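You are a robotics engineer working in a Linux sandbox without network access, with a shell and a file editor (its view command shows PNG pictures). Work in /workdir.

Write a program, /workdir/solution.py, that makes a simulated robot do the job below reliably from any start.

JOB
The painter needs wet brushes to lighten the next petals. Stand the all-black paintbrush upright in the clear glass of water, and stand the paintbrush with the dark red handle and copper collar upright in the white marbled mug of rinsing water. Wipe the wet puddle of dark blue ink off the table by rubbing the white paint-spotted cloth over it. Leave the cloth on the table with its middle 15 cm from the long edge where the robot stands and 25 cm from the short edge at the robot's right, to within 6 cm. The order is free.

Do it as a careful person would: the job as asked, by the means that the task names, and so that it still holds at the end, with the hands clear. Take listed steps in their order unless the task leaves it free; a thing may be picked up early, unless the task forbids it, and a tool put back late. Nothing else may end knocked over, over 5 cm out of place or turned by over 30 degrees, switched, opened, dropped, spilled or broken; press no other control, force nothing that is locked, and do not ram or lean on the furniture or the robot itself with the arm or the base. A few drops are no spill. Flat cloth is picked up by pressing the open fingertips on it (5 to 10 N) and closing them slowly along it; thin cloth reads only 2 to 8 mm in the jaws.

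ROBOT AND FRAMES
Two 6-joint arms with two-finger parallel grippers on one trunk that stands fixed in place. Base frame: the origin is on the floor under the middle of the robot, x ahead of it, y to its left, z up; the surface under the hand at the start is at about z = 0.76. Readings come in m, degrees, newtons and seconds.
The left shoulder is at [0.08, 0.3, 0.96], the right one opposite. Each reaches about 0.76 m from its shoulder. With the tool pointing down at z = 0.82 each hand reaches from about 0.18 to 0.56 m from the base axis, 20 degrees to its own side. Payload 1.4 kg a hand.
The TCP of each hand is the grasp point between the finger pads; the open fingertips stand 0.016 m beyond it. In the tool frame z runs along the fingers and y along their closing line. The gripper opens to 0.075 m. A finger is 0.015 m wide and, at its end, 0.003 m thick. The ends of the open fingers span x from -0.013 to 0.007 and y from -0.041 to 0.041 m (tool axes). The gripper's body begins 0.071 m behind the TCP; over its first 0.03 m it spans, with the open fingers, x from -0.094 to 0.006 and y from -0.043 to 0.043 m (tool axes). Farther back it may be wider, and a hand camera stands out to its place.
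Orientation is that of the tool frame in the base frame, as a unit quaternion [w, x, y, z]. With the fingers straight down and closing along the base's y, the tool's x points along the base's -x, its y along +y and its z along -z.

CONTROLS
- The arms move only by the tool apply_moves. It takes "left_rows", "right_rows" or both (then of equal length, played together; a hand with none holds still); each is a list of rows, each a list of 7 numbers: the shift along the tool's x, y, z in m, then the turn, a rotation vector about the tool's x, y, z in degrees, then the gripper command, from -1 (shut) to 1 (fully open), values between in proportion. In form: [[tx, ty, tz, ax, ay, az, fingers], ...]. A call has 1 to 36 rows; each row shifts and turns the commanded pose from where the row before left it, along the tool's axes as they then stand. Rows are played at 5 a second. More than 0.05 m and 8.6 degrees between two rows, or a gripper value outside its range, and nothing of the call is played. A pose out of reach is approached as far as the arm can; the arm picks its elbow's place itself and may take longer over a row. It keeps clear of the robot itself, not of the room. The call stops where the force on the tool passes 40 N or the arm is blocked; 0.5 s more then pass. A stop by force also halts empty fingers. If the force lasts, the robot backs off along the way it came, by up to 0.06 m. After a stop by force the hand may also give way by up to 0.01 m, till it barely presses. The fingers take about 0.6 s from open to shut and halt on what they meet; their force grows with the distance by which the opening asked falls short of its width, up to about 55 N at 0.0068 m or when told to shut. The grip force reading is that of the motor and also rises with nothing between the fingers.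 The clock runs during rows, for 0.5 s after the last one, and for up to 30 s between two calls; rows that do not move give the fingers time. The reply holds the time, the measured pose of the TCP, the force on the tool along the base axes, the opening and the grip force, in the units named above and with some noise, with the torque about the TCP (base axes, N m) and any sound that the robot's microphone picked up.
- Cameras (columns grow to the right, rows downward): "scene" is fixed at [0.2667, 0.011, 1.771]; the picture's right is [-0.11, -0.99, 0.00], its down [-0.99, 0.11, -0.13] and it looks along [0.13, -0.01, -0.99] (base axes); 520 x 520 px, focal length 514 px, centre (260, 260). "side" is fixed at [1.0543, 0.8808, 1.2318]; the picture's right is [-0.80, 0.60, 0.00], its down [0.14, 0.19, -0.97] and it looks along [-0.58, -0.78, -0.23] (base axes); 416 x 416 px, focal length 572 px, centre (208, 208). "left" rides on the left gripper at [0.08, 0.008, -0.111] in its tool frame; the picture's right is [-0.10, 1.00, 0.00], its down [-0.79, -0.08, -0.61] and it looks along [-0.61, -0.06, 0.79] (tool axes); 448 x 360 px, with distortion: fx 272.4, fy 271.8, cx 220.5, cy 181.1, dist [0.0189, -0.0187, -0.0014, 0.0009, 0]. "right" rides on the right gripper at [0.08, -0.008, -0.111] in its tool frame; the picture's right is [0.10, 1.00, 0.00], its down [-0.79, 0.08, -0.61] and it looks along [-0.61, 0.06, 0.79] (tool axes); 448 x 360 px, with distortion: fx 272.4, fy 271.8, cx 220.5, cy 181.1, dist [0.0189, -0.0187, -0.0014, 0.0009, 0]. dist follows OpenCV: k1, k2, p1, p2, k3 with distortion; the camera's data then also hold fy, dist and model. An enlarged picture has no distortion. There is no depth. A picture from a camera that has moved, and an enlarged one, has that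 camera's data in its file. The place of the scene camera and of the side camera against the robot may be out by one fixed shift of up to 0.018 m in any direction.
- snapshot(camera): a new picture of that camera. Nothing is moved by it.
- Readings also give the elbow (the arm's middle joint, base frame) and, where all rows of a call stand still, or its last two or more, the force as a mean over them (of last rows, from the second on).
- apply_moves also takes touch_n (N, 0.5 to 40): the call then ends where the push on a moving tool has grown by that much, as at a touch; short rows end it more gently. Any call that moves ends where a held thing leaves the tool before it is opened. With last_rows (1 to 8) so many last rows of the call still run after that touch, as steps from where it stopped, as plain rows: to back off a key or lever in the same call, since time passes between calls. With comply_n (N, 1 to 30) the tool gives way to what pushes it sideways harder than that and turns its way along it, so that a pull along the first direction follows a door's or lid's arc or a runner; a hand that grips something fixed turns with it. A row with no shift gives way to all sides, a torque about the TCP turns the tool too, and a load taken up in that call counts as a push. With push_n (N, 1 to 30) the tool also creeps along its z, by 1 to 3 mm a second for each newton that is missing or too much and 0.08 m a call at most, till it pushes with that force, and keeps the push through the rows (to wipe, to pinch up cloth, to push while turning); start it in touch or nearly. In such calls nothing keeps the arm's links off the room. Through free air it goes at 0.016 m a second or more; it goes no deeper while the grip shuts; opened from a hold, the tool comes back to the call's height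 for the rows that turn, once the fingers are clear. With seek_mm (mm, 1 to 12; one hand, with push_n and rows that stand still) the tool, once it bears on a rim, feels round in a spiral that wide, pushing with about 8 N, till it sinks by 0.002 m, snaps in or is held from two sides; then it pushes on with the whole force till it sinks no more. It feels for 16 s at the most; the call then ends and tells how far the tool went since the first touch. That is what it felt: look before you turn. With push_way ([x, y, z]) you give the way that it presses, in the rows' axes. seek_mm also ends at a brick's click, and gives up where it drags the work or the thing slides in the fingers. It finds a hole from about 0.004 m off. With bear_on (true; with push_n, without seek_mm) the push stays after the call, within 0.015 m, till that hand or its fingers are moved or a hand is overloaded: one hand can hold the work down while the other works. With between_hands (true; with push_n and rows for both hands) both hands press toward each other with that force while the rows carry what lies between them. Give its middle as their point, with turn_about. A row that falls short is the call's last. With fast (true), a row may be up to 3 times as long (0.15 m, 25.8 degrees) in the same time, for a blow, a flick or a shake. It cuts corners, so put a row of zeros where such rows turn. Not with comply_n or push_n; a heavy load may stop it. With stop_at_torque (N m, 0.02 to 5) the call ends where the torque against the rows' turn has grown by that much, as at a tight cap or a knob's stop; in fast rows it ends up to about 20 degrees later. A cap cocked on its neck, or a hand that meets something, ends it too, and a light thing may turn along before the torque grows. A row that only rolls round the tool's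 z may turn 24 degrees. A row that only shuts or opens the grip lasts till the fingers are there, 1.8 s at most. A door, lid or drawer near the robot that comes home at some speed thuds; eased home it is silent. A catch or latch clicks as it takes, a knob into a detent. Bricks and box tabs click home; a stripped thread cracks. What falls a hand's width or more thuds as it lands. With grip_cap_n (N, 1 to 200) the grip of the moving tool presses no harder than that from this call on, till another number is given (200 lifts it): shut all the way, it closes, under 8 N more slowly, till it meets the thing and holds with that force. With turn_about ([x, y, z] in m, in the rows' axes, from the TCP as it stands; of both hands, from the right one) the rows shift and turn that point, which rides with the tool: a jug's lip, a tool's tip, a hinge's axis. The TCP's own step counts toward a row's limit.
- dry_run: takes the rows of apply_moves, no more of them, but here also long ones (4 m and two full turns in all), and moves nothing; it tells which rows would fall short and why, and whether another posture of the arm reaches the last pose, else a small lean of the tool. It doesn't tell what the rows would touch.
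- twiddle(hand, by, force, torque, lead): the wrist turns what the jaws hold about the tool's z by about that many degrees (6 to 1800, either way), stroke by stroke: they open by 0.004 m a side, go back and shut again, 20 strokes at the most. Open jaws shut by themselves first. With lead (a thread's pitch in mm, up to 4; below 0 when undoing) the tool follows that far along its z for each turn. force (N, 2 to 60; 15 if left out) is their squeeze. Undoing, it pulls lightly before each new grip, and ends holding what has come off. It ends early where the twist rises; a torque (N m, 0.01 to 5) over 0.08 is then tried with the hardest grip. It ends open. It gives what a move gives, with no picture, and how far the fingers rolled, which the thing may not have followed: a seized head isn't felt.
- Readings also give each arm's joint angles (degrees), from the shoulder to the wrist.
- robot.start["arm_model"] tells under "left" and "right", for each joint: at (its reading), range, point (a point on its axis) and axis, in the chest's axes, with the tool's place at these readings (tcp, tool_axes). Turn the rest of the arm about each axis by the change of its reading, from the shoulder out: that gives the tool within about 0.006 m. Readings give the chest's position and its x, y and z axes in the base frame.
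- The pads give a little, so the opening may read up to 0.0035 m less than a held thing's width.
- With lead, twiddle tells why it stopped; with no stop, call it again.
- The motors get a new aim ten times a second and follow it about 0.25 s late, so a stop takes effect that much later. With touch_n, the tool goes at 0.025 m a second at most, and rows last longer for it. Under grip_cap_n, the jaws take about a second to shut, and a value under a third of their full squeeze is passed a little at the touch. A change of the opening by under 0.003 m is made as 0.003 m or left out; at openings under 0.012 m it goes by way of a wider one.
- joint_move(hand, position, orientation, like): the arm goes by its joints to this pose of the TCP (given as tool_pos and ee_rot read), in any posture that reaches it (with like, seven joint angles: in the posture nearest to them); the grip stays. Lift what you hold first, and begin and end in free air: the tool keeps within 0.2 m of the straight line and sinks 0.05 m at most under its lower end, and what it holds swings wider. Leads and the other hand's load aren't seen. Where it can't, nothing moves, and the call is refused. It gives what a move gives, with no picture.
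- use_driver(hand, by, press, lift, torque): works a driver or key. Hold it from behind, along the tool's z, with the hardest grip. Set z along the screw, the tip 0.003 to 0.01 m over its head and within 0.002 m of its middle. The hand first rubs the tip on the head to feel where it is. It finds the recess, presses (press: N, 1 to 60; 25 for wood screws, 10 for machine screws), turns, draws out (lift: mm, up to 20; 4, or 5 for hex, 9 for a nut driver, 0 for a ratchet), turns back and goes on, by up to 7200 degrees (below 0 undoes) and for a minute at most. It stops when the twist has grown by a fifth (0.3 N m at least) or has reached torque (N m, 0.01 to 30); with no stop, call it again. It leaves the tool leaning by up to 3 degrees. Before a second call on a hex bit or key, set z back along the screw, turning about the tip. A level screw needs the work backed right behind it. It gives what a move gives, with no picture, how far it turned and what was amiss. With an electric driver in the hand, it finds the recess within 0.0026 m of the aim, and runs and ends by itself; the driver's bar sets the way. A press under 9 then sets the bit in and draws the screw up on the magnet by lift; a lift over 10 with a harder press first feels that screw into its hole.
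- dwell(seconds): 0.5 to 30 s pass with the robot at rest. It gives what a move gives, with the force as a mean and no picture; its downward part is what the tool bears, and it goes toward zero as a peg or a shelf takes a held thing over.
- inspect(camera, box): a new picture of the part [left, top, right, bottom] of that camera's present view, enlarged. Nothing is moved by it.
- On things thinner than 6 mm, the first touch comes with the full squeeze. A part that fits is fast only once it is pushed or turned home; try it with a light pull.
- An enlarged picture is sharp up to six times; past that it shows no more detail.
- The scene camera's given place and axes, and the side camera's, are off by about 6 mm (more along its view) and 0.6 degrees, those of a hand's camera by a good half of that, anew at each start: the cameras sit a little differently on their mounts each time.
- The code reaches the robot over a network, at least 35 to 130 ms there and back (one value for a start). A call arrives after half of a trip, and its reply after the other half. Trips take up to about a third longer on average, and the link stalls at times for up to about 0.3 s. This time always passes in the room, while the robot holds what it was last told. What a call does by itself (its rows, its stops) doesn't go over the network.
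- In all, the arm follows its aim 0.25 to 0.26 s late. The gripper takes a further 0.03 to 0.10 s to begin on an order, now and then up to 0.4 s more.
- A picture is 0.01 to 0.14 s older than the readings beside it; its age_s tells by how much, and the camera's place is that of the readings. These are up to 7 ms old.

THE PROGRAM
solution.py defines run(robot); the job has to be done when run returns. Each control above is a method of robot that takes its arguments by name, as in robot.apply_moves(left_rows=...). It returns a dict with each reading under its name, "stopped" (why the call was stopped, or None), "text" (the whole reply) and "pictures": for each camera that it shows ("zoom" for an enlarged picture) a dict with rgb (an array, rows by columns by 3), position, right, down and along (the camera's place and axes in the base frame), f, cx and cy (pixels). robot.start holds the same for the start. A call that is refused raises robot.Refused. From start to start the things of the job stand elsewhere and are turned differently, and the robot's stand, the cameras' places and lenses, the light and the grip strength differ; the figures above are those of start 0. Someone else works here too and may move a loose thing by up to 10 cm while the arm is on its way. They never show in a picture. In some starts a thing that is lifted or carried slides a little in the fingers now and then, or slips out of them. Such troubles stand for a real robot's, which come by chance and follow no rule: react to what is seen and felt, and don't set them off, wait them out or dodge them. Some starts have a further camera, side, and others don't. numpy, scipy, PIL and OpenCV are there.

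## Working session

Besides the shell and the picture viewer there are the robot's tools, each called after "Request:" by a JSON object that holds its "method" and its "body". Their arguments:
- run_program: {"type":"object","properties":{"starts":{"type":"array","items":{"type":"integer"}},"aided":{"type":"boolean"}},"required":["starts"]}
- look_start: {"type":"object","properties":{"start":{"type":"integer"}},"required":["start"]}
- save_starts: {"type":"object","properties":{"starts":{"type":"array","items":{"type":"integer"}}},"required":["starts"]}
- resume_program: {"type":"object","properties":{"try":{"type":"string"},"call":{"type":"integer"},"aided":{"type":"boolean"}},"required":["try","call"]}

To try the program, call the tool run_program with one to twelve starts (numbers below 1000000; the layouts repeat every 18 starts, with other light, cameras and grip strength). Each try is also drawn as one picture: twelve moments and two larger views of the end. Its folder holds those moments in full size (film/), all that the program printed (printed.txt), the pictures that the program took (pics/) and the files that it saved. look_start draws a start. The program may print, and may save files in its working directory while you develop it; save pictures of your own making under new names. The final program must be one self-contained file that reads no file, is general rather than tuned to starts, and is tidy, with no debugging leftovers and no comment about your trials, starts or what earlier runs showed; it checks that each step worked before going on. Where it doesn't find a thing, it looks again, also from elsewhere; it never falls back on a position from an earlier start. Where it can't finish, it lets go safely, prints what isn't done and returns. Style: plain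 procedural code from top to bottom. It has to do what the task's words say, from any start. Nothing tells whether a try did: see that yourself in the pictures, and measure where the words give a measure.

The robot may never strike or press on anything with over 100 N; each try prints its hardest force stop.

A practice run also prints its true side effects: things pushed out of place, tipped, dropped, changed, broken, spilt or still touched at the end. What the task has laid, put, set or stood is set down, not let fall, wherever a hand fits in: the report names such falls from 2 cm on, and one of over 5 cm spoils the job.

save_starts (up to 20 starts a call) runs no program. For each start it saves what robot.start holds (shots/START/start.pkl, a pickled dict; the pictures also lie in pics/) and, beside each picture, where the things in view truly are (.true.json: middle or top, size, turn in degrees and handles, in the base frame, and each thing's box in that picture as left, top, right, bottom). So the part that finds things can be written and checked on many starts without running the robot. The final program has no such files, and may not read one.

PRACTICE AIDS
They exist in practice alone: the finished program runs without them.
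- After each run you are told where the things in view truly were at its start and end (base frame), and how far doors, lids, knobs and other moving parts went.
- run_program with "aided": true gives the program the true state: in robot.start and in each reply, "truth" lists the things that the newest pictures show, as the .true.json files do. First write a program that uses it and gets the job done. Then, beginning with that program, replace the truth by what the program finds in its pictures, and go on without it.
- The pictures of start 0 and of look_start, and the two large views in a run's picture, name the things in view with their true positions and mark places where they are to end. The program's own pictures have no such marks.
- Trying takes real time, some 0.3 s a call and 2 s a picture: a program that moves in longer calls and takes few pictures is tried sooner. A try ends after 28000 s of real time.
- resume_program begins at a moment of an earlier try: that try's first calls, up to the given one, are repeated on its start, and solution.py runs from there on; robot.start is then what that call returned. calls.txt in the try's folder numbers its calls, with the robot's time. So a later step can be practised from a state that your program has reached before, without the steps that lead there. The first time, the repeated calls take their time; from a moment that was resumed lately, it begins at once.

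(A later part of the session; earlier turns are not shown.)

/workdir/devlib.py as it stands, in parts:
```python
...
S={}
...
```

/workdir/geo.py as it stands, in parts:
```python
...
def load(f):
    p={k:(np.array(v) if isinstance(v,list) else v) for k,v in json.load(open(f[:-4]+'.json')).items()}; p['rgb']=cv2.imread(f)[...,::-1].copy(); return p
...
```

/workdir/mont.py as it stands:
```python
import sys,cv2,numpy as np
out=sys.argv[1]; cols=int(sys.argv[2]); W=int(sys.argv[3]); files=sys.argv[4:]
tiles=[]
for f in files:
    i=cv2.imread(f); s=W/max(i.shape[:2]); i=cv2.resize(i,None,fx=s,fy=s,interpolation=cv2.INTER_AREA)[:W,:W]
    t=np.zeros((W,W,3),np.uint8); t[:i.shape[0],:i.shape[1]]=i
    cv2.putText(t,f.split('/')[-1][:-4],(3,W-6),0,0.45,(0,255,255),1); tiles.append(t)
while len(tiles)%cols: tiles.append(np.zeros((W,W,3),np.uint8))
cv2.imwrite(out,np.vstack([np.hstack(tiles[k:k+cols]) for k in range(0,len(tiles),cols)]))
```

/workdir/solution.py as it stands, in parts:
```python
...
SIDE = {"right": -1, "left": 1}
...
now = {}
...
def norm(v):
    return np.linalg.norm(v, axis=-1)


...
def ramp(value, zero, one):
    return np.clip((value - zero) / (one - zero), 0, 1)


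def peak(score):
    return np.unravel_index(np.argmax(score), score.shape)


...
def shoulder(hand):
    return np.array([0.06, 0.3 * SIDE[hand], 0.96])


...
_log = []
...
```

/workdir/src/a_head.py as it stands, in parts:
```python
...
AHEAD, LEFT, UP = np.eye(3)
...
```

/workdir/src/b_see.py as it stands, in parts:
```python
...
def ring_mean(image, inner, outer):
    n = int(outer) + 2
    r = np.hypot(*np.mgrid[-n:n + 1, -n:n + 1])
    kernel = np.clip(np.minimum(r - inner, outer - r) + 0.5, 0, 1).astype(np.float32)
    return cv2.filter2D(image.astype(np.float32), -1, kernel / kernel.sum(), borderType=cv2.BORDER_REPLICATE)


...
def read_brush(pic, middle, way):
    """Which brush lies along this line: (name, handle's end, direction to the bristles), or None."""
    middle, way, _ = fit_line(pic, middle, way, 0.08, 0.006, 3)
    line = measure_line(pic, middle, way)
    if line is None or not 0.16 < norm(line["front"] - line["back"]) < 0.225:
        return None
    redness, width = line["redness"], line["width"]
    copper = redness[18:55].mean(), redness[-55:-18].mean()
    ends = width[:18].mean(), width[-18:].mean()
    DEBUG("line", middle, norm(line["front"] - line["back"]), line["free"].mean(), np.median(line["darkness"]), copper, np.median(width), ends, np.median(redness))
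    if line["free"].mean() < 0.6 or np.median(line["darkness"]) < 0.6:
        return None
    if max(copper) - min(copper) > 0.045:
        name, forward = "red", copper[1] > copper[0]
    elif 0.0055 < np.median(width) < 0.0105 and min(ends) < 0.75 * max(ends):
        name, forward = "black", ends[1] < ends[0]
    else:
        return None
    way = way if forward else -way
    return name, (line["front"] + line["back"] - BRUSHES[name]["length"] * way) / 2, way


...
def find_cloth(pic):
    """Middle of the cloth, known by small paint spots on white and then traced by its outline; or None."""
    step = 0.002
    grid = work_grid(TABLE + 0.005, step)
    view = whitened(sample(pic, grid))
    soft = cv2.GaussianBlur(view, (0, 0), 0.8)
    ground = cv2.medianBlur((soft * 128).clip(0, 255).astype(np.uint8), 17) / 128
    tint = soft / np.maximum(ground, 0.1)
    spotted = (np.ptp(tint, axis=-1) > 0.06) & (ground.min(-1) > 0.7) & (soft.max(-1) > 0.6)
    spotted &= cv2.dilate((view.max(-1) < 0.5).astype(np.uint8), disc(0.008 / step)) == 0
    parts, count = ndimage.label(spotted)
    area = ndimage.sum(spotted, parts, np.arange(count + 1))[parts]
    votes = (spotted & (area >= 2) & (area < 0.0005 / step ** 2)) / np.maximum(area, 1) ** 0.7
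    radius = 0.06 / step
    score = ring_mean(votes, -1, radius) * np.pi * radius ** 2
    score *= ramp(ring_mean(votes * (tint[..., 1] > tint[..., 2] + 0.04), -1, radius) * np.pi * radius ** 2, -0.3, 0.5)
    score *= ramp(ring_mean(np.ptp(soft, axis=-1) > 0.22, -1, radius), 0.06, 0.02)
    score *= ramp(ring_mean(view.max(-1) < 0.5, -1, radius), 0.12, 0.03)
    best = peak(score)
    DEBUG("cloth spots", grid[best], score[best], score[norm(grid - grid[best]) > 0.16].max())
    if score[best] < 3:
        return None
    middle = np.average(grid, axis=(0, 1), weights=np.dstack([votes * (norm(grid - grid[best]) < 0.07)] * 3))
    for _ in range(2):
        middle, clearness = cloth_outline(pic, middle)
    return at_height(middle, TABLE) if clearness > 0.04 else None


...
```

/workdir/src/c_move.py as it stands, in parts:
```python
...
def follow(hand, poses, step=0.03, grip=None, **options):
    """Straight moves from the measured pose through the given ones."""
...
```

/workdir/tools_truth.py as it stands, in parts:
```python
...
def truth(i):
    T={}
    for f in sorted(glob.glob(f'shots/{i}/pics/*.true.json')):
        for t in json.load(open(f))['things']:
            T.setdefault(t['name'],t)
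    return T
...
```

```bash
cd /workdir && cat src/d_job.py src/z_dev.py build.py tmp/cl.py
```

```text
# ---------------------------------------------------------------- the table as a whole

def find_lying_brush(pic, name):
    """The handle's end and direction of the brush, if it lies on the table."""
    lines = []
    for middle, way in dark_lines(pic, 6):
        stretch = middle + np.linspace(-0.08, 0.08, 9)[:, None] * way
        if all(norm(stretch - at_height(rim, LYING)).min() > 0.025 for rim in now["cups"].values()):
            guess = read_brush(pic, middle, way)
            lines.append((0 if guess and guess[0] == name else 1, middle, way))
    for _, middle, way in sorted(lines, key=lambda line: line[0]):
        brush = read_brush(look(pic["camera"], middle, 0.16), middle, way)
        if brush and brush[0] == name:
            return brush[1:]
    return None


def find_brush_in_cup(pic, name):
    cup = BRUSHES[name]["cup"]
    if cup not in now["cups"]:
        return None
    close = look(pic["camera"], now["cups"][cup], 0.15)
    rim = find_cup(close, cup, now["cups"][cup])
    return None if rim is None else find_standing_brush(close, name, rim)


def move_cup(name, rim):
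    """Note where a cup stands now; a brush in it goes along."""
    for brush in now["standing"]:
        if BRUSHES[brush]["cup"] == name:
            now["standing"][brush] += rim - now["cups"][name]
    now["cups"][name] = rim


def survey():
    """With both arms out of the way, see where the cups stand and where the table is bare."""
    for hand in SIDE:
        park(hand)
    pic = look("scene")
    for hand in SIDE:
        pic = without_arm(pic, hand)
    now["whole"]["scene"], now["eye"], now["bare"] = pic, pic["position"], bare_table(pic)
    for name in CUPS:
        rim = search(find_cup, name)
        if rim is not None:
            move_cup(name, rim)


def find_fixed_places():
    """Find the puddle, line the scene camera up with the hand by it, and find the cloth's place."""
    puddle = search(find_puddle)
    if puddle is not None:
        pic = look_down_at(puddle.mean(0), 0.07)
        near = pic and find_puddle(pic)
        if near is not None and norm(near.mean(0) - puddle.mean(0)) < 0.05:
            shift = near.mean(0) - puddle.mean(0)
            DEBUG("shift", shift, len(puddle), len(near))
            now["scene_shift"] = now["scene_shift"] + shift
            puddle = puddle + shift
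        now["puddle"] = puddle
        now["keep_free"].append(puddle.mean(0))
        survey()
    inside = np.array([0.42, -0.2, TABLE])
    front, right = search(find_edge, inside, -AHEAD), search(find_edge, inside, -LEFT)
    DEBUG("edges", front, right)
    if front and right:
        normals = np.array([front[1][:2], right[1][:2]])
        distances = [front[0] @ front[1] - CLOTH_FROM_FRONT, right[0] @ right[1] - CLOTH_FROM_RIGHT]
        now["cloth_place"] = np.append(np.linalg.solve(normals, distances), TABLE)
        now["keep_free"].append(now["cloth_place"])
        DEBUG("place", now["cloth_place"])


# ---------------------------------------------------------------- brushes

def plan_grasp(hand, ends, ways, grasp=USUAL_GRASP, backward=False):
    """Cost and tool axes of the cheapest turn of the hand for taking each lying brush.

    The bristles point along the tool's x, as standing the brush up needs, or backward along it.
    """
    from_end, pitch = grasp
    skews = np.arange(-18, 19, 3)
    R = tool_down(bearing(ways)[:, None] + skews + 180 * backward, pitch)
    P = (ends + from_end * ways)[:, None] - R @ FINGERTIP
    cost = (skews / 5) ** 2 + abs(pitch - USUAL_GRASP[1]) / 4 + 100 * (from_end - USUAL_GRASP[0])
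    cost = cost + strain(hand, joints_for(hand, P, R), at_table=True)
    cost += strain(hand, joints_for(hand, P - 0.09 * R[..., 2], R))
    return cost.min(1), R[np.arange(len(R)), cost.argmin(1)]


def hold_of(name, R, way, from_end):
    """How the brush lies in the tool frame once the jaws have lined it up."""
    level = unit(at_height(R[:, 0], 0))
    inside = R.T @ level * np.sign(level @ way)
    return {"name": name, "end": FINGERTIP - from_end * inside, "way": inside}


def plan_standing(hand, hold):
    """Cheapest way to stand the held brush up: (cost, tool axes, bristles' place for a last look)."""
    brush = BRUSHES[hold["name"]]
    cup, rim = CUPS[brush["cup"]], now["cups"][brush["cup"]]
    swings, sides = combinations(range(-75, 76, 15), (-110, -90, -65, -35, 0, 35, 65, 90, 110))
    facing = bearing(rim - shoulder(hand)) + swings
    upright = np.array([np.cross(hold["way"], [0, -1, 0]), [0, 1, 0], -hold["way"]]) * [[-1], [1], [1]]
    R = turn(heading(facing + sides + 90), RELEASE_LEAN) @ turn(UP, facing) @ upright
    axis, foot = -R @ hold["way"], R @ (hold["end"] + brush["firm"] * hold["way"])
    deep = at_height(rim, cup["floor"]) - 0.045 * at_height(axis, 0) - foot
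    joints = joints_for(hand, deep, R)
    cost = strain(hand, joints) + strain(hand, joints_for(hand, deep - 0.07 * R[..., 2], R))
    cost += 2 * strain(hand, joints_for(hand, rim + 0.04 * UP - foot, R))
    cost += 6 * hidden(hand, joints, rim + cup["mouth"] * heading(np.arange(0, 360, 30.0))).mean(-1)
    cost += np.abs(swings) / 40 + np.abs(np.abs(sides) - 90) / 60

    rest = np.radians(cup["rest"])
    for stray in (-40, 0, 40):
        resting = heading(facing + sides + stray) * np.sin(rest) + UP * np.cos(rest)
        top = at_height(rim + 0.12 * at_height(resting, 0) / np.sin(rest), TABLE)
        cost += ramp(norm(np.cross(resting, unit(now["eye"] - rim))), 0.5, 0.2)
        for other in [middle for middle in now["cups"].values() if middle is not rim] + now["keep_free"]:
            cost += 3 * ramp(norm(top - at_height(other, TABLE)), 0.2, 0.05)

    bearings, distances = combinations(range(0, 360, 30), (0.085, 0.12, 0.16))
    spots = rim + 0.035 * UP + distances[:, None] * heading(bearings)
    joints = joints_for(hand, spots - foot[:, None], R[:, None])
    shaft = spots[:, None] + np.array([-0.02, 0.02, 0.06])[:, None] * axis[:, None, None]
    slant = norm(np.cross(axis[:, None], unit(now["eye"] - spots)))
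    behind = room_at(along_view(now["whole"]["scene"], shaft, TABLE * UP)).min(-1)
    view = 10 * hidden(hand, joints, shaft).mean(-1) + 15 * ramp(slant, 0.5, 0.15) + 12 * ramp(behind, 0.035, 0)
    view += 6 * hidden(hand, joints, rim + cup["mouth"] * heading(np.arange(0, 360, 60.0))).mean(-1)
    view += strain(hand, joints, hold) + 15 * distances
    pose, spot = peak(-(cost[:, None] + view))
    DEBUG("standing plan", hand, cost[pose], view[pose, spot], swings[pose], sides[pose], bearings[spot], distances[spot], slant[pose, spot], behind[pose, spot])
    return cost[pose] + view[pose, spot], R[pose], spots[spot]


def plan_pick(name, end, way):
    """Cheapest way to take the brush: (cost, hand, tool axes, grip's distance from the end, what follows)."""
    grasps = []
    for hand, grasp, backward in itertools.product(SIDE, GRASPS, (False, True)):
        (cost,), (R,) = plan_grasp(hand, end[None], way[None], grasp, backward)
        grasps.append((cost + 4 * (hand == "left"), hand, R, grasp[0], backward))
    grasps.sort(key=lambda option: option[0])
    best = (grasps[0][0] + 45, *grasps[0][1:4], lay_brush_down)
    for cost, hand, R, from_end, backward in grasps:
        if cost < best[0] and not backward:
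            cost += plan_standing(hand, hold_of(name, R, way, from_end))[0]
            if cost < best[0]:
                best = (cost, hand, R, from_end, put_in_cup)
    DEBUG("pick plan", name, end, bearing(way), grasps[0][0], best[0], best[1], bearing(best[2][:, 0]), np.degrees(np.arcsin(best[2][2, 0])), best[3], best[4].__name__)
    return best


def pick_brush(hand, name, end, way, R, from_end):
    """Come down on the handle, guided by the hand camera, and lift the brush."""
    def above(height):
        return end + from_end * way - R @ FINGERTIP - height * R[:, 2]

    travel(hand, joints_for(hand, above(0.09), R), grip=1)
    for within in (0.028, 0.012):
        handle = find_handle(look(hand), end, way, within)
        if handle is None:
            raise Setback(f"the {name} brush isn't where it was seen")
        end, way = handle
        reach(hand, above(0.025), R, 0.006, grip=0)
    stay(hand, 14, push_n=3)
    stay(hand, 8, grip=-1, grip_cap_n=6)
    stay(hand, 3, grip_cap_n=30)
    if not 0.002 < opening(hand) < 0.013:
        raise Setback(f"the jaws didn't close on the {name} brush")
    P, closed = tool(hand)
    now["hold"][hand] = hold_of(name, R, way, (P + closed @ FINGERTIP - end) @ way)
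    DEBUG("hold", now["hold"][hand], opening(hand))
    reach(hand, P - 0.12 * R[:, 2], R, 0.025)
    check_hold(hand)
    offsets = work_grid(LYING, MAP_STEP) - (end + 0.1 * way)
    now["bare"] |= (np.abs(offsets @ way) < 0.12) & (np.abs(offsets @ np.cross(UP, way)) < 0.018)


def check_hold(hand):
    if opening(hand) < 0.002:
        raise Setback("the brush slipped out of the fingers")


def lay_brush_down(hand):
    """Lay the held brush on bare table, so that it is easy to take up for standing."""
    hold = now["hold"][hand]
    xs, ys, yaws = combinations(np.arange(0.24, 0.43, 0.03), np.arange(-0.24, 0.25, 0.04), range(-180, 180, 20))
    ends, ways = np.stack([xs, ys, LYING + 0 * xs], -1), heading(yaws)
    stretches = ends[:, None] + np.linspace(0, 0.2, 9)[:, None] * ways[:, None]
    room = room_at(stretches).min(-1)
    pitch = np.degrees(np.arctan(hold["way"][2] / hold["way"][0]))
    R = tool_down(yaws + 180 * (hold["way"][0] < 0), pitch)
    P = ends - R @ hold["end"]
    cost = strain(hand, joints_for(hand, P, R), hold, at_table=True) + 60 * ramp(room, 0.04, 0)
    cost += 10 * norm(P - tool(hand)[0])
    for other in now["keep_free"]:
        cost += 30 * ramp(norm(stretches - other).min(-1), 0.14, 0.08)
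    best = np.argsort(cost)[:300]
    best = best[np.argmin(cost[best] + np.minimum(plan_grasp("right", ends[best], ways[best])[0], 40))]
    DEBUG("lay", ends[best], yaws[best], cost[best])
    P, R = P[best], R[best]
    travel(hand, joints_for(hand, P - 0.07 * R[:, 2], R))
    reach(hand, P - 0.02 * R[:, 2], R)
    stay(hand, 12, push_n=2)
    stay(hand, 3, grip=0)
    del now["hold"][hand]
    reach(hand, P - 0.09 * R[:, 2], R, 0.025)


def lower_into_cup(hand):
    """Measure the held brush beside its cup and lower it in; False if the cup turns out to be moved."""
    hold = now["hold"][hand]
    brush = BRUSHES[hold["name"]]
    name, planned = brush["cup"], now["cups"][brush["cup"]]
    _, R, spot = plan_standing(hand, hold)
    foot, tip = (hold["end"] + brush[part] * hold["way"] for part in ("firm", "length"))
    travel(hand, joints_for(hand, spot - R @ foot, R))
    check_hold(hand)
    pic = look("scene", (spot + 2 * planned) / 3, 0.2)
    before = without_arm(pic, hand)
    rim = find_cup(before, name, planned, 0.125)
    DEBUG("cup", None if rim is None else rim - planned)
    if rim is None:
        raise Setback(f"the {name} isn't where it was seen")
    move_cup(name, rim)
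    if norm(rim - planned) > 0.025:
        return False
    P, axes = tool(hand)
    expected = np.array([P + axes @ FINGERTIP, P + axes @ tip])
    seen = find_held_brush(pic, *expected)
    if seen is None:
        raise Setback(f"the {hold['name']} brush isn't seen in the hand")
    grip_off, tip_off = seen - expected
    DEBUG("offsets", grip_off, tip_off)

    hover = rim + 0.03 * UP - R @ tip - tip_off
    deep = at_height(rim, CUPS[name]["floor"] + 0.012) + 0.045 * at_height(R @ hold["way"], 0) - R @ foot
    deep -= 0.65 * tip_off + 0.35 * grip_off
    follow(hand, [(at_height(P, hover[2]), R)])
    for place, step in ((hover, 0.02), (deep, 0.012)):
        reach(hand, place, R, 0.006, step=step)
        check_hold(hand)
        if not still_there(before, without_arm(look("scene", rim, 0.1), hand), rim):
            reach(hand, hover + 0.01 * UP, R, 0.015)
            return False
    return True


def put_in_cup(hand):
    """Lower the held brush to its cup's floor and let it lean against the rim."""
    hold = now["hold"][hand]
    if not any(lower_into_cup(hand) for _ in range(3)):
        raise Setback(f"the {hold['name']} brush didn't get into its cup")
    R = tool(hand)[1]
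    stay(hand, 7, push_n=2, push_way=[float(value) for value in R.T @ -UP])
    for grip in (-0.55, -0.3, 0, 0.4, 0.8):
        stay(hand, 1, grip=grip)
    del now["hold"][hand]
    cup = BRUSHES[hold["name"]]["cup"]
    lean = unit(at_height(-R @ hold["way"], 0))
    resting = lean * np.tan(np.radians(CUPS[cup]["rest"])) + UP
    now["standing"][hold["name"]] = now["cups"][cup] + CUPS[cup]["mouth"] * lean + np.outer([0.02, 0.04, 0.06], resting)
    now["released"].add(hold["name"])
    P = tool(hand)[0]
    follow(hand, [(P - 0.07 * R[:, 2], R), (P - 0.1 * R[:, 2] + 0.1 * UP, R)], step=0.02)


def stand_brush(name):
    """Bring the brush into its cup, or first to a better place if no hand can do that from where it lies."""
    if BRUSHES[name]["cup"] not in now["cups"]:
        raise Setback(f"the {BRUSHES[name]['cup']} isn't found")
    brush = search(find_lying_brush, name)
    if brush is None:
        raise Setback(f"the {name} brush isn't found")
    end, way = brush
    cost, hand, R, from_end, put = plan_pick(name, end, way)
    if cost > 110:
        raise Setback(f"the {name} brush lies out of reach")
    pick_brush(hand, name, end, way, R, from_end)
    put(hand)


def brush_stands(name):
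    """Whether the released brush is seen in its cup, and not on the table."""
    if name not in now["released"]:
        return False
    pic = now["whole"]["scene"]
    now["standing"].pop(name, None)
    if find_lying_brush(pic, name) is not None:
        now["released"].discard(name)
        return False
    points = search(find_brush_in_cup, name)
    if points is not None:
        now["standing"][name] = points
    return points is not None


# ---------------------------------------------------------------- cloth

def rubbing_strokes(ink, start):
    """Back-and-forth strokes over the ink that come from the start's side and end there."""
    middle = ink.mean(0)
    way = unit(at_height(middle - start, 0))
    across = np.cross(UP, way)
    length, width = np.abs((ink - middle) @ way).max() + 0.02, np.abs((ink - middle) @ across).max() * 0.6
    return [middle + along * length * way + lane * width * across for lane in (0, 1, -1, 0) for along in (-1, 1, -1)]


def use_cloth(ink=None):
    """Pinch the cloth at its middle, rub it over the ink if there is any, and leave it at its place."""
    cloth = search(find_cloth)
    if cloth is None:
        raise Setback("the cloth isn't found")
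    place = cloth if now["cloth_place"] is None else now["cloth_place"]
    strokes = [] if ink is None else rubbing_strokes(ink, cloth)
    z = TABLE + 0.018
    corners = at_height(np.array([cloth, *strokes, place]), z)
    path = np.linspace(corners[:-1], corners[1:], 5).reshape(-1, 1, 3)
    yaws = np.arange(0, 360, 15.0)
    options = []
    for hand in SIDE:
        joints = joints_for(hand, path, tool_down(yaws))
        cost = strain(hand, joints, at_table=True).max(0) + 2 * np.abs(np.sin(np.radians(yaws))) + 3 * (hand == "left")
        options.append((cost.min(), hand, tool_down(yaws[cost.argmin()])))
    cost, hand, R = min(options, key=lambda option: option[0])
    DEBUG("cloth", cloth, hand, cost, bearing(R[:, 0]))
    if cost > 60:
        raise Setback("the cloth can't be used from where it lies")

    travel(hand, joints_for(hand, corners[0] + 0.11 * UP, R), grip=1)
    reach(hand, corners[0] + 0.025 * UP, R)
    stay(hand, 12, push_n=6)
    stay(hand, 14, grip=np.linspace(0.85, -1.15, 14).clip(-1), push_n=6, grip_cap_n=200)
    DEBUG("pinch", opening(hand))
    if opening(hand) < 0.0015:
        raise Setback("the jaws didn't get the cloth")
    reach(hand, at_height(tool(hand)[0], z + 0.015), R, 0.01)
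    if strokes:
        reach(hand, corners[1] + 0.012 * UP, R, 0.012, step=0.015)
        stay(hand, 6, push_n=4)
        height = tool(hand)[0][2]
        follow(hand, [(at_height(point, height), R) for point in strokes[1:]], step=0.01, push_n=4)
        reach(hand, at_height(tool(hand)[0], z + 0.015), R, 0.015)
    reach(hand, corners[-1] + 0.01 * UP, R, 0.01, step=0.015)
    if opening(hand) < 0.0015:
        raise Setback("the cloth slipped out of the fingers")
    follow(hand, [(corners[-1] + 0.003 * UP, R)])
    stay(hand, 5, grip=np.linspace(-0.6, 1, 5))
    rise(hand)


def remaining_ink():
    return ink_left(look("scene", now["puddle"].mean(0), 0.11), now["puddle"])


def cloth_lies_right():
    cloth = search(find_cloth)
    DEBUG("cloth check", None if cloth is None else cloth - now["cloth_place"])
    return cloth is not None and norm(cloth - now["cloth_place"]) < 0.03


# ---------------------------------------------------------------- the job

JOBS = {
    "red": "standing the red brush in the mug",
    "ink": "wiping the ink off the table",
    "cloth": "leaving the cloth at its place",
    "black": "standing the black brush in the glass",
}


def recover():
    """After a setback: get clear, lay down a brush that is still held, and open the hands."""
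    now["reply"] = now["robot"].dwell(seconds=0.5)
    for hand in SIDE:
        if np.abs(posture(hand) - PARKED).max() > 8:
            if hand not in now["hold"] or opening(hand) < 0.002:
                now["hold"].pop(hand, None)
                stay(hand, 3, grip=max(now["grip"][hand], 0.3))
            rise(hand)
            if hand in now["hold"]:
                lay_brush_down(hand)
            park(hand)


def undone(job):
    """Look whether a part of the job is still to be done."""
    if job in BRUSHES:
        return not brush_stands(job)
    if job == "ink":
        return now["puddle"] is None or len(remaining_ink()) > 0
    return now["cloth_place"] is None or not cloth_lies_right()


def do(job):
    if job in BRUSHES:
        stand_brush(job)
    elif now["puddle" if job == "ink" else "cloth_place"] is None:
        find_fixed_places()
    else:
        use_cloth(now["puddle"] if job == "ink" else None)


def next_job(done, tries):
    """The first part that is still to be done; when none is, the finished ones are looked at once more."""
    for job in sorted(JOBS, key=lambda job: job in done):
        if not undone(job):
            done.add(job)
        else:
            done.discard(job)
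            if tries[job] < 6:
                return job
    return None


def run(robot):
    now.update(robot=robot, reply=robot.start, grip={"right": 1, "left": 1}, hold={}, whole={}, cups={}, standing={},
               released=set(), keep_free=[], scene_shift=np.zeros(3), puddle=None, cloth_place=None)
    tries, done = dict.fromkeys(JOBS, 0), set()
    for attempt in range(30):
        try:
            recover()
            survey()
            if attempt == 0:
                find_fixed_places()
            job = next_job(done, tries)
            if job is None:
                break
            tries[job] += 1
            DEBUG("JOB", job)
            do(job)
        except (Setback, robot.Refused) as trouble:
            print(trouble)
    for job in JOBS:
        if job not in done:
            print("Not done:", JOBS[job])


_run = run
_log = []
def _fmt(v):
    if isinstance(v, (float, np.floating)): return f"{v:.4g}" if abs(v) < 0.1 else f"{v:.3g}"
    if isinstance(v, np.ndarray): return "[" + " ".join(_fmt(x) for x in v) + "]"
    if isinstance(v, (list, tuple)): return "(" + " ".join(_fmt(x) for x in v) + ")"
    if isinstance(v, dict): return "{" + " ".join(f"{k}:{_fmt(x)}" for k, x in v.items()) + "}"
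    return str(v)
def DEBUG(*a):
    _log.append(f"{now.get('n', 0)}/{now['reply']['clock'] if 'reply' in now else 0}: " + " ".join(_fmt(x) for x in a))
class _Spy:
    def __init__(self, robot):
        self.r, self.start, self.Refused = robot, robot.start, robot.Refused
    def __getattr__(self, name):
        def call(**kw):
            out = getattr(self.r, name)(**kw)
            now['n'] = now.get('n', 0) + 1
            if name == 'apply_moves':
                h = 'left' if 'left_rows' in kw else 'right'
                DEBUG('  .', h[0], len(kw[h + '_rows']), [k for k in kw if 'rows' not in k], np.array(out[h + '_tool_pos']), out[h + '_ft_force'], out[h + '_grip_width'], np.round(out[h + '_joint angles']).astype(int), out['stopped'] or '')
            for t in out.get('truth') or []:
                if any(w in t['name'] for w in ('round brush', 'mug', 'glass', 'cloth')): DEBUG('  T', t['name'][:9], t['centre'], t.get('yaw'), t.get('tilt'))
            return out
        return call
def run(robot):
    import time, traceback, builtins
    globals()['print'] = lambda *a: (DEBUG('PRINT', *a), builtins.print(*a))
    try:
        _run(_Spy(robot))
    except Exception:
        DEBUG(traceback.format_exc()); raise
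    finally:
        open('log.txt', 'w').write("\n".join(_log) + "\n")
import sys,re
s=''.join(open(f'src/{n}.py').read() for n in('a_head','b_see','c_move','d_job'))
if 'final' in sys.argv: s=''.join(l for l in s.splitlines(True) if not l.strip().startswith('DEBUG('))
else:
    s+=open('src/z_dev.py').read()
    for f in sys.argv[1:]: s+=open(f).read()
open('solution.py','w').write(s); print(len(s.splitlines()),'lines')
import pickle,os,sys
sys.path.insert(0,'.')
from solution import *
import solution as S
from geo import load
from tools_truth import truth
for f in ['runs/010_start5/pics/260_scene.png','runs/010_start5/pics/342_scene.png']+sorted(__import__('glob').glob('runs/010_start0/pics/*_scene.png'))[-2:]+['runs/004_start1/pics/034_zoom.png']:
    S._log.clear(); print(f,find_cloth(load(f))); print('\n'.join(S._log))
R=[]
for i in sorted(int(d) for d in os.listdir('shots')):
    s=pickle.load(open(f'shots/{i}/start.pkl','rb')); p=s['pictures']['scene']; T={**truth(i%18),**truth(i)}
    S._log.clear(); c=find_cloth(p); w=S._log[0].split(); e=None if c is None else norm((c-T['blotting cloth']['centre'])[:2])
    R.append([float(w[-2]),float(w[-1]),float(S._log[-1].split()[-1])])
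    if e is None or e>0.035 or R[-1][1]>3: print(i,e,S._log[0],S._log[-1])
print(np.percentile(R,[0,10,50,90,100],axis=0))
```

```bash
cd /workdir && ls runs && python3 mont.py tmp/m.png 2 520 shots/8/pics/000_scene.png runs/010_start5/pics/260_scene.png 2>&1 | tail -1; cat test_see.py; cat tools_truth.py
```

```text
002_start0
003_start1
004_start1
005_start0
005_start1
006_start0
006_start1
006_start3
010_start0
010_start5
import pickle,os,sys,time
from solution import *
import solution as S
from tools_truth import truth
np.set_printoptions(precision=3,suppress=True,linewidth=200)
ids=sorted(int(d) for d in os.listdir('shots'))
what=sys.argv[1]
if len(sys.argv)>2: ids=eval(sys.argv[2])
rows=[]
for i in ids:
    s=pickle.load(open(f'shots/{i}/start.pkl','rb')); p=s['pictures']['scene']; T={**truth(i%18),**truth(i)}
    now['reply']=s
    for h in SIDE: p=without_arm(p,h)
    mug=np.array(T['marbled mug']['centre']); mug-=0.016*heading(T['marbled mug']['yaw'])
    S._log.clear(); g=find_cup(p,'glass'); off=(g-T['water glass']['centre'])[:2]; gs=float(S._log[-1].split()[-1])
    cl=np.array(T['blotting cloth']['centre'])
    mm=lambda v:np.round(np.asarray(v)[:2]*1000).astype(int)
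    if what=='cups':
        m=find_cup(p,'mug'); ms=float(S._log[-1].split()[-1]); e=np.full(2,9.) if m is None else (m-mug)[:2]-off
        rows.append([ms,gs,np.linalg.norm(off),*e])
        if ms<0.7 or gs<0.55 or np.linalg.norm(off)>0.03 or np.linalg.norm(e)>0.007: print(i,mm(off),round(ms,2),mm(e),round(gs,2))
    if what=='brush':
        L=dark_lines(p,6); S._log.clear(); R=[read_brush(p,*l) for l in L]; ok=0
        for r in R:
            if r is None: continue
            t=T['black round brush' if r[0]=='black' else 'dark red round brush']; e=(r[1]-t['centre']+[t['size'][2]/2,0,0])[:2]-off
            if np.linalg.norm(e)<0.012 and r[2][0]>0.99: ok+=1
            else: print(i,'wrong',r,mm(e))
        if ok!=2: print(i,'found',ok,'\n'.join(S._log))
        rows.append([len(L),ok])
    if what=='rest':
        pu=find_puddle(p); c=find_cloth(p)
        ep=np.full(2,9.) if pu is None else (pu.mean(0)-cl)[:2]-off-[-0.005,0.187]
        ec=np.full(2,9.) if c is None else (c-cl)[:2]-off
        ins=np.array([0.42,-0.2,TABLE])
        e1=find_edge(p,ins,-AHEAD); e2=find_edge(p,ins,-LEFT)
        d1=9 if e1 is None else e1[0][0]-off[0]-(cl[0]-0.133); d2=0 if e2 is None else e2[0][1]-off[1]-(cl[1]-0.228)
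        rows.append([*ep,*ec,d1,d2,0 if pu is None else len(pu)])
        if np.abs(ep).max()>0.01 or np.abs(ec).max()>0.015 or abs(d1)>0.012 or abs(d2)>0.012: print(i,'puddle',mm(ep),'cloth',mm(ec),'edges',mm([d1,d2]))
rows=np.array(rows); print(rows.min(0),np.median(rows,0),rows.max(0))
import pickle,json,sys,glob,numpy as np
def truth(i):
    T={}
    for f in sorted(glob.glob(f'shots/{i}/pics/*.true.json')):
        for t in json.load(open(f))['things']:
            T.setdefault(t['name'],t)
    return T
if __name__=='__main__':
  for i in range(18):
    T=truth(i)
    s=pickle.load(open(f'shots/{i}/start.pkl','rb'))
    print(i,list(s['pictures']), s['pictures']['scene']['position'], s['pictures']['scene']['f'], s['left_tool_pos'])
    for n,t in T.items():
        if 'pan' in n: continue
        print('    ',n,t.get('centre',t.get('top')),t.get('size'),t.get('yaw'),t.get('tilt'), t.get('corners',''))
```

View /workdir/tmp/m.png

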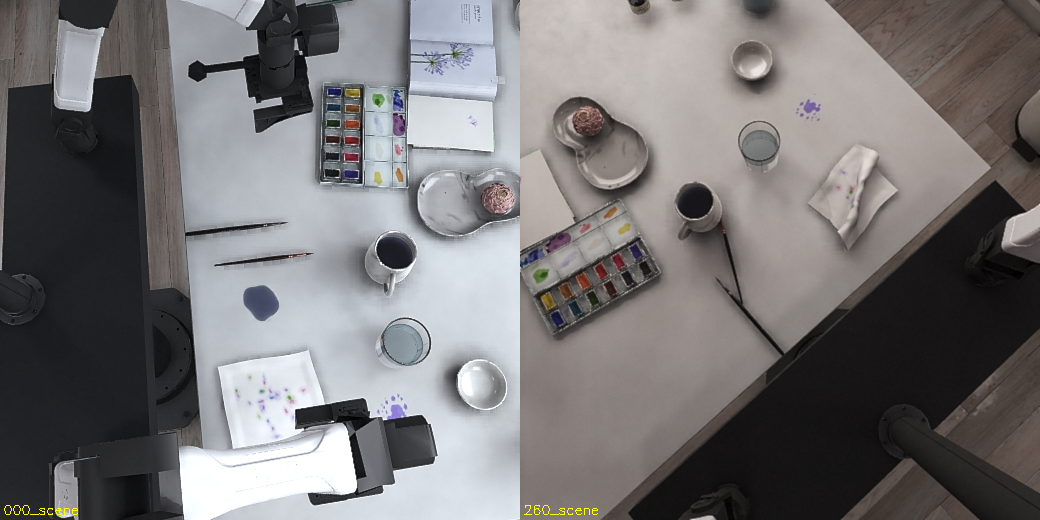

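```bash
cd /workdir && python3 - <<'E'
import re
p='src/b_see.py'; s=open(p).read()
s=s.replace('''    score *= ramp(ring_mean(view.max(-1) < 0.5, -1, radius), 0.12, 0.03)
    best = peak(score)
''','''    score *= ramp(ring_mean(view.max(-1) < 0.5, -1, radius), 0.12, 0.03)
    score *= ramp(np.min([norm((grid - shoulder(hand))[..., :2]) for hand in SIDE], 0), 0.58, 0.5)
    if now["cloth"] is not None:
        score *= 0.3 + 0.7 * ramp(norm(grid - now["cloth"]), 0.25, 0.15)
    best = peak(score)
''')
s=s.replace('line["free"].mean() < 0.6','line["free"].mean() < 0.5')
open(p,'w').write(s)
p='src/d_job.py'; s=open(p).read()
s=s.replace('''puddle=None, cloth_place=None)''','''puddle=None, cloth=None, cloth_place=None)''')
open(p,'w').write(s)
E
cat > tmp/cl.py <<'E'
import pickle,os,sys
sys.path.insert(0,'.')
from solution import *
import solution as S
from geo import load
from tools_truth import truth
now['cloth']=None
for f in ['runs/010_start5/pics/260_scene.png','runs/010_start5/pics/342_scene.png']+sorted(__import__('glob').glob('runs/010_start0/pics/*_scene.png'))[-2:]:
    S._log.clear(); print(f,find_cloth(load(f)),S._log[0])
R=[]
for i in sorted(int(d) for d in os.listdir('shots')):
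    s=pickle.load(open(f'shots/{i}/start.pkl','rb')); p=s['pictures']['scene']; T={**truth(i%18),**truth(i)}
    S._log.clear(); c=find_cloth(p); w=S._log[0].split(); e=None if c is None else norm((c-T['blotting cloth']['centre'])[:2])
    R.append([float(w[-2]),float(w[-1]),float(S._log[-1].split()[-1])])
    if e is None or e>0.035 or R[-1][1]>8: print(i,e,S._log[0])
print(np.percentile(R,[0,10,50,90,100],axis=0))
E
python3 build.py && python3 tmp/cl.py && python3 test_see.py cups | tail -20
```

```text
1178 lines
runs/010_start5/pics/260_scene.png [ 0.3341 -0.2624  0.76  ] 0/0: cloth spots [0.324 -0.258 0.765] 19.1 3.17
runs/010_start5/pics/342_scene.png [ 0.3343 -0.2631  0.76  ] 0/0: cloth spots [0.324 -0.258 0.765] 16.9 3.67
runs/010_start0/pics/093_scene.png [ 0.4042 -0.2633  0.76  ] 0/0: cloth spots [0.38 -0.254 0.765] 24.7 3.27
runs/010_start0/pics/131_scene.png [ 0.4058 -0.2649  0.76  ] 0/0: cloth spots [0.38 -0.252 0.765] 18.1 3.35
8 0.01647731524128721 0/0: cloth spots [0.356 -0.22 0.765] 35.8 10
9 0.006107793005083536 0/0: cloth spots [0.35 -0.22 0.765] 33.2 9.89
17 0.026739671418629 0/0: cloth spots [0.396 -0.204 0.765] 35.1 8.45
19 0.01744174537573819 0/0: cloth spots [0.334 -0.258 0.765] 38.6 11.4
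21 0.0065423832126272246 0/0: cloth spots [0.34 -0.272 0.765] 36.5 9.53
23 0.02084354712402554 0/0: cloth spots [0.29 -0.292 0.765] 37.6 8.52
27 0.006175991647809355 0/0: cloth spots [0.342 -0.226 0.765] 39.8 11.6
34 0.023172316067782882 0/0: cloth spots [0.352 -0.242 0.765] 36.8 8.14
37 0.04508265969893027 0/0: cloth spots [0.326 -0.27 0.765] 30.2 2.04
40 0.009084858573105085 0/0: cloth spots [0.35 -0.176 0.765] 40.1 8.63
41 0.011293859289084135 0/0: cloth spots [0.304 -0.274 0.765] 40.9 17.1
45 0.00802981763264882 0/0: cloth spots [0.352 -0.228 0.765] 41.3 13.6
46 0.004446501874670501 0/0: cloth spots [0.394 -0.212 0.765] 40.6 11.4
48 0.014262394694962972 0/0: cloth spots [0.354 -0.232 0.765] 40.1 8.47
52 0.005199795016439408 0/0: cloth spots [0.348 -0.216 0.765] 41 9.79
55 0.005898328209858305 0/0: cloth spots [0.35 -0.266 0.765] 38.9 15.9
5062 0.007429235339511575 0/0: cloth spots [0.338 -0.174 0.765] 40.6 10.4
8065 0.018425184951862607 0/0: cloth spots [0.334 -0.284 0.765] 39.7 8.94
[[30.2     1.21    0.11  ]
 [35.24    1.946   0.113 ]
 [38.6     3.38    0.1165]
 [40.6     9.923   0.119 ]
 [41.3    17.1     0.12  ]]
29 [13 -2] 0.86 [ 7 -4] 0.83
30 [ 8 -4] 0.92 [5 5] 0.83
33 [-1 -5] 0.93 [4 6] 0.62
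35 [0 8] 0.89 [ 7 -2] 0.73
36 [ -8 -10] 0.92 [ 7 -2] 0.83
37 [ 2 -4] 0.85 [5 5] 0.69
38 [ -4 -18] 0.92 [7 4] 0.78
40 [ 7 -8] 0.93 [7 2] 0.79
47 [ 3 10] 0.82 [ 7 -4] 0.84
50 [-8 -5] 0.91 [7 3] 0.72
52 [6 3] 0.87 [8 6] 0.84
53 [-4  2] 0.86 [7 2] 0.82
57 [-10 -12] 0.86 [8 0] 0.83
10067 [ 0 -1] 0.9 [9 2] 0.87
30069 [-6  2] 0.8 [-222 -455] 0.81
40070 [-8 12] 0.87 [9 4] 0.78
70073 [-4  6] 0.88 [7 0] 0.76
80074 [5 0] 0.87 [8 1] 0.82
100076 [  8 -13] 0.88 [5 5] 0.83
[ 0.72   0.594  0.001 -0.222 -0.455] [0.907 0.821 0.01  0.005 0.001] [0.991 0.901 0.023 0.01  0.006]
```

```bash
cd /workdir && python3 - <<'E'
p='src/d_job.py'; s=open(p).read()
s=s.replace('''    follow(hand, [(corners[-1] + 0.003 * UP, R)])
''','''    follow(hand, [(corners[-1] + 0.003 * UP, R)])
    now["cloth"] = place
''')
open(p,'w').write(s)
E
python3 build.py
```

```text
1179 lines
```

Request:
{"method": "run_program", "body": {"starts": [5,1,2,6], "aided": true}}

```text
start 5: the program ran to its end; ended at 219 s after 117 calls; force stops 0; side effects: none; picture: runs/011_start5/film.png
truly, at the start (base frame, m): black round brush middle [0.276, 0.07, 0.764], turned -90.0 degrees; water glass middle [0.51, -0.159, 0.806], turned -172.0 degrees; dark red round brush middle [0.321, 0.0, 0.764], turned -90.0 degrees; marbled mug middle [0.493, 0.022, 0.807], turned 112.0 degrees; blotting cloth middle [0.313, -0.272, 0.763], its own corners [[0.221, -0.193, 0.763], [0.234, -0.36, 0.763], [0.4, -0.349, 0.766], [0.388, -0.183, 0.763]], 100% lying open; white table top [0.675, 0.25, 0.76], turned -90.0 degrees; sap green paint pan middle [0.508, 0.276, 0.766], turned -101.0 degrees; turquoise paint pan middle [0.516, 0.314, 0.766], turned -101.0 degrees; burnt sienna paint pan middle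 [0.501, 0.238, 0.766], turned -101.0 degrees; ultramarine paint pan middle [0.523, 0.351, 0.766], turned -101.0 degrees; folding palette middle [0.524, 0.253, 0.766], turned -101.0 degrees; blue grey paint pan middle [0.494, 0.2, 0.766], turned -101.0 degrees; orange paint pan middle [0.547, 0.269, 0.766], turned -101.0 degrees; yellow ochre paint pan middle [0.554, 0.306, 0.766], turned -101.0 degrees; scarlet paint pan middle [0.54, 0.231, 0.766], turned -101.0 degrees; lamp black paint pan middle [0.487, 0.162, 0.766], turned -101.0 degrees
truly, at the end (base frame, m): black round brush middle [0.544, -0.147, 0.858], turned -154.0 degrees; water glass middle [0.51, -0.159, 0.806], turned -171.0 degrees; dark red round brush middle [0.526, 0.016, 0.852], turned 130.0 degrees; marbled mug middle [0.493, 0.022, 0.807], turned 112.0 degrees; blotting cloth middle [0.324, -0.252, 0.767], its own corners [[0.228, -0.181, 0.763], [0.28, -0.334, 0.763], [0.398, -0.334, 0.767], [0.386, -0.169, 0.763]], 81% lying open; white table top [0.675, 0.25, 0.76], turned -90.0 degrees; eraser middle [0.53, 0.52, 0.766], turned -20.0 degrees
truly, parts that move: brush tuft turns from 0 (shut) to 75 (open) degrees: 0 at the start, -0.1 to 0 on the way, -0 at the end; brush tuft turns from 0 (shut) to 75 (open) degrees: 0 at the start, 0 to 0 on the way, 0 at the end; brush tuft turns from 0 (shut) to 75 (open) degrees: -0 at the start, -0 to -0 on the way, -0 at the end; brush tuft turns from 0 (shut) to 75 (open) degrees: 0 at the start, 0 to 0 on the way, 0 at the end; brush tuft turns from 0 (shut) to 75 (open) degrees: 0 at the start, 0 to 0 on the way, 0 at the end; brush tuft turns from 0 (shut) to 75 (open) degrees: -0 at the start, -0 to -0 on the way, -0 at the end; palette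 lid turns from 0 (shut) to 180 (open) degrees: 180 at the start, 180 to 180 on the way, 180 at the end

start 1: the program ran to its end; ended at 231 s after 127 calls; force stops 0; side effects: none; picture: runs/011_start1/film.png
truly, at the start (base frame, m): black round brush middle [0.326, 0.07, 0.764], turned -90.0 degrees; water glass middle [0.552, -0.212, 0.806], turned -65.0 degrees; dark red round brush middle [0.371, 0.0, 0.764], turned -90.0 degrees; marbled mug middle [0.604, 0.023, 0.807], turned -80.0 degrees; blotting cloth middle [0.363, -0.272, 0.763], its own corners [[0.271, -0.193, 0.763], [0.284, -0.36, 0.763], [0.45, -0.349, 0.766], [0.438, -0.183, 0.763]], 100% lying open; white table top [0.725, 0.25, 0.76], turned -90.0 degrees; sap green paint pan middle [0.558, 0.276, 0.766], turned -101.0 degrees; burnt sienna paint pan middle [0.551, 0.238, 0.766], turned -101.0 degrees; turquoise paint pan middle [0.566, 0.314, 0.766], turned -101.0 degrees; blue grey paint pan middle [0.544, 0.2, 0.766], turned -101.0 degrees; ultramarine paint pan middle [0.573, 0.351, 0.766], turned -101.0 degrees; folding palette middle [0.574, 0.253, 0.766], turned -101.0 degrees; lamp black paint pan middle [0.537, 0.162, 0.766], turned -101.0 degrees; orange paint pan middle [0.597, 0.269, 0.766], turned -101.0 degrees; scarlet paint pan middle [0.59, 0.231, 0.766], turned -101.0 degrees; yellow ochre paint pan middle [0.604, 0.306, 0.766], turned -101.0 degrees
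truly, at the end (base frame, m): black round brush middle [0.581, -0.233, 0.859], turned 133.0 degrees; water glass middle [0.552, -0.212, 0.806], turned -65.0 degrees; dark red round brush middle [0.629, 0.044, 0.853], turned 112.0 degrees; marbled mug middle [0.604, 0.023, 0.807], turned -80.0 degrees; blotting cloth middle [0.377, -0.254, 0.769], its own corners [[0.28, -0.231, 0.767], [0.298, -0.309, 0.763], [0.464, -0.316, 0.766], [0.406, -0.191, 0.763]], 65% lying open; white table top [0.725, 0.25, 0.76], turned -90.0 degrees; eraser middle [0.58, 0.52, 0.766], turned -20.0 degrees; graphite pencil middle [0.59, 0.595, 0.764], turned 4.0 degrees
truly, parts that move: brush tuft turns from 0 (shut) to 75 (open) degrees: -0 at the start, -10 to 32.9 on the way, -10 at the end; brush tuft turns from 0 (shut) to 75 (open) degrees: 0 at the start, 0 to 0 on the way, 0 at the end; brush tuft turns from 0 (shut) to 75 (open) degrees: -0 at the start, -0 to -0 on the way, -0 at the end; brush tuft turns from 0 (shut) to 75 (open) degrees: 0.2 at the start, 0.2 to 0.2 on the way, 0.2 at the end; brush tuft turns from 0 (shut) to 75 (open) degrees: 0.2 at the start, 0.2 to 0.2 on the way, 0.2 at the end; brush tuft turns from 0 (shut) to 75 (open) degrees: -0 at the start, -0 to -0 on the way, -0 at the end; brush tuft turns from 0 (shut) to 75 (open) degrees: -0 at the start, -0 to -0 on the way, -0 at the end; brush tuft turns from 0 (shut) to 75 (open) degrees: -0 at the start, -0 to -0 on the way, -0 at the end

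start 2: the program ran to its end; ended at 230 s after 125 calls; force stops 0; side effects: none; picture: runs/011_start2/film.png
truly, at the start (base frame, m): black round brush middle [0.376, 0.12, 0.764], turned -90.0 degrees; water glass middle [0.66, -0.13, 0.806], turned 169.0 degrees; dark red round brush middle [0.421, 0.05, 0.764], turned -90.0 degrees; marbled mug middle [0.604, 0.06, 0.807], turned 23.0 degrees; blotting cloth middle [0.413, -0.222, 0.763], its own corners [[0.321, -0.143, 0.763], [0.334, -0.31, 0.763], [0.5, -0.299, 0.766], [0.488, -0.133, 0.763]], 100% lying open; brush tuft middle [0.476, 0.12, 0.764], turned to -0.0 degrees (shut 0.0, open 75.0); blue grey paint pan middle [0.594, 0.25, 0.766], turned -101.0 degrees; burnt sienna paint pan middle [0.601, 0.288, 0.766], turned -101.0 degrees; lamp black paint pan middle [0.587, 0.212, 0.766], turned -101.0 degrees; sap green paint pan middle [0.608, 0.326, 0.766], turned -101.0 degrees; turquoise paint pan middle [0.616, 0.364, 0.766], turned -101.0 degrees; folding palette middle [0.624, 0.303, 0.766], turned -101.0 degrees; rose paint pan middle [0.632, 0.243, 0.766], turned -101.0 degrees; scarlet paint pan middle [0.64, 0.281, 0.766], turned -101.0 degrees; violet paint pan middle [0.625, 0.205, 0.766], turned -101.0 degrees; orange paint pan middle [0.647, 0.319, 0.766], turned -101.0 degrees
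truly, at the end (base frame, m): black round brush middle [0.681, -0.16, 0.86], turned 118.0 degrees; water glass middle [0.66, -0.13, 0.806], turned 169.0 degrees; dark red round brush middle [0.618, 0.059, 0.853], turned 130.0 degrees; marbled mug middle [0.604, 0.06, 0.807], turned 23.0 degrees; blotting cloth middle [0.432, -0.198, 0.765], its own corners [[0.346, -0.118, 0.763], [0.359, -0.284, 0.763], [0.525, -0.268, 0.766], [0.48, -0.111, 0.763]], 93% lying open
truly, parts that move: brush tuft turns from 0 (shut) to 75 (open) degrees: -0 at the start, -0 to 4.9 on the way, 4.9 at the end; brush tuft turns from 0 (shut) to 75 (open) degrees: 0 at the start, 0 to 0 on the way, 0 at the end; brush tuft turns from 0 (shut) to 75 (open) degrees: -0 at the start, -0 to -0 on the way, -0 at the end; brush tuft turns from 0 (shut) to 75 (open) degrees: 0 at the start, 0 to 0 on the way, 0 at the end; brush tuft turns from 0 (shut) to 75 (open) degrees: -0 at the start, -0 to -0 on the way, -0 at the end; brush tuft turns from 0 (shut) to 75 (open) degrees: -0.1 at the start, -0.1 to -0.1 on the way, -0.1 at the end; brush tuft turns from 0 (shut) to 75 (open) degrees: -0.1 at the start, -0.1 to -0.1 on the way, -0.1 at the end; brush tuft turns from 0 (shut) to 75 (open) degrees: -0.1 at the start, -0.1 to -0.1 on the way, -0.1 at the end

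start 6: the program ran to its end; ended at 349 s after 210 calls; force stops 0; side effects: none; picture: runs/011_start6/film.png
truly, at the start (base frame, m): black round brush middle [0.276, 0.12, 0.764], turned -90.0 degrees; water glass middle [0.603, -0.114, 0.806], turned -146.0 degrees; dark red round brush middle [0.321, 0.05, 0.764], turned -90.0 degrees; marbled mug middle [0.543, 0.094, 0.807], turned -152.0 degrees; blotting cloth middle [0.313, -0.222, 0.763], its own corners [[0.221, -0.143, 0.763], [0.234, -0.31, 0.763], [0.4, -0.299, 0.766], [0.388, -0.133, 0.763]], 100% lying open; burnt sienna paint pan middle [0.501, 0.288, 0.766], turned -101.0 degrees; blue grey paint pan middle [0.494, 0.25, 0.766], turned -101.0 degrees; sap green paint pan middle [0.508, 0.326, 0.766], turned -101.0 degrees; lamp black paint pan middle [0.487, 0.212, 0.766], turned -101.0 degrees; folding palette middle [0.524, 0.303, 0.766], turned -101.0 degrees; turquoise paint pan middle [0.516, 0.364, 0.766], turned -101.0 degrees; scarlet paint pan middle [0.54, 0.281, 0.766], turned -101.0 degrees; rose paint pan middle [0.532, 0.243, 0.766], turned -101.0 degrees; orange paint pan middle [0.547, 0.319, 0.766], turned -101.0 degrees; violet paint pan middle [0.525, 0.205, 0.766], turned -101.0 degrees; yellow ochre paint pan middle [0.554, 0.356, 0.766], turned -101.0 degrees
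truly, at the end (base frame, m): black round brush middle [0.276, 0.12, 0.764], turned -90.0 degrees; water glass middle [0.603, -0.114, 0.806], turned -146.0 degrees; dark red round brush middle [0.584, 0.096, 0.852], turned 102.0 degrees; marbled mug middle [0.543, 0.094, 0.807], turned -152.0 degrees; blotting cloth middle [0.331, -0.21, 0.766], its own corners [[0.234, -0.149, 0.763], [0.268, -0.299, 0.763], [0.425, -0.263, 0.766], [0.382, -0.121, 0.763]], 87% lying open; ultramarine paint pan middle [0.523, 0.401, 0.766], turned -101.0 degrees; turquoise paint pan middle [0.516, 0.364, 0.766], turned -101.0 degrees; sap green paint pan middle [0.508, 0.326, 0.766], turned -101.0 degrees; lemon yellow paint pan middle [0.561, 0.394, 0.766], turned -101.0 degrees; yellow ochre paint pan middle [0.554, 0.356, 0.766], turned -101.0 degrees; burnt sienna paint pan middle [0.501, 0.288, 0.766], turned -101.0 degrees
truly, parts that move: brush tuft turns from 0 (shut) to 75 (open) degrees: -0 at the start, -0 to -0 on the way, -0 at the end; brush tuft turns from 0 (shut) to 75 (open) degrees: 0 at the start, 0 to 0 on the way, 0 at the end; brush tuft turns from 0 (shut) to 75 (open) degrees: -0 at the start, -0 to -0 on the way, -0 at the end; brush tuft turns from 0 (shut) to 75 (open) degrees: -0 at the start, -0 to -0 on the way, -0 at the end; brush tuft turns from 0 (shut) to 75 (open) degrees: -0 at the start, -0 to -0 on the way, -0 at the end; brush tuft turns from 0 (shut) to 75 (open) degrees: -0.1 at the start, -0.1 to -0.1 on the way, -0.1 at the end; brush tuft turns from 0 (shut) to 75 (open) degrees: -0.1 at the start, -0.1 to -0.1 on the way, -0.1 at the end; brush tuft turns from 0 (shut) to 75 (open) degrees: -0.1 at the start, -0.1 to -0.1 on the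 way, -0.1 at the end
the black brush isn't found
the black brush isn't found
the black brush isn't found
the black brush isn't found
the black brush lies out of reach
the black brush isn't found
Not done: standing the black brush in the glass
```

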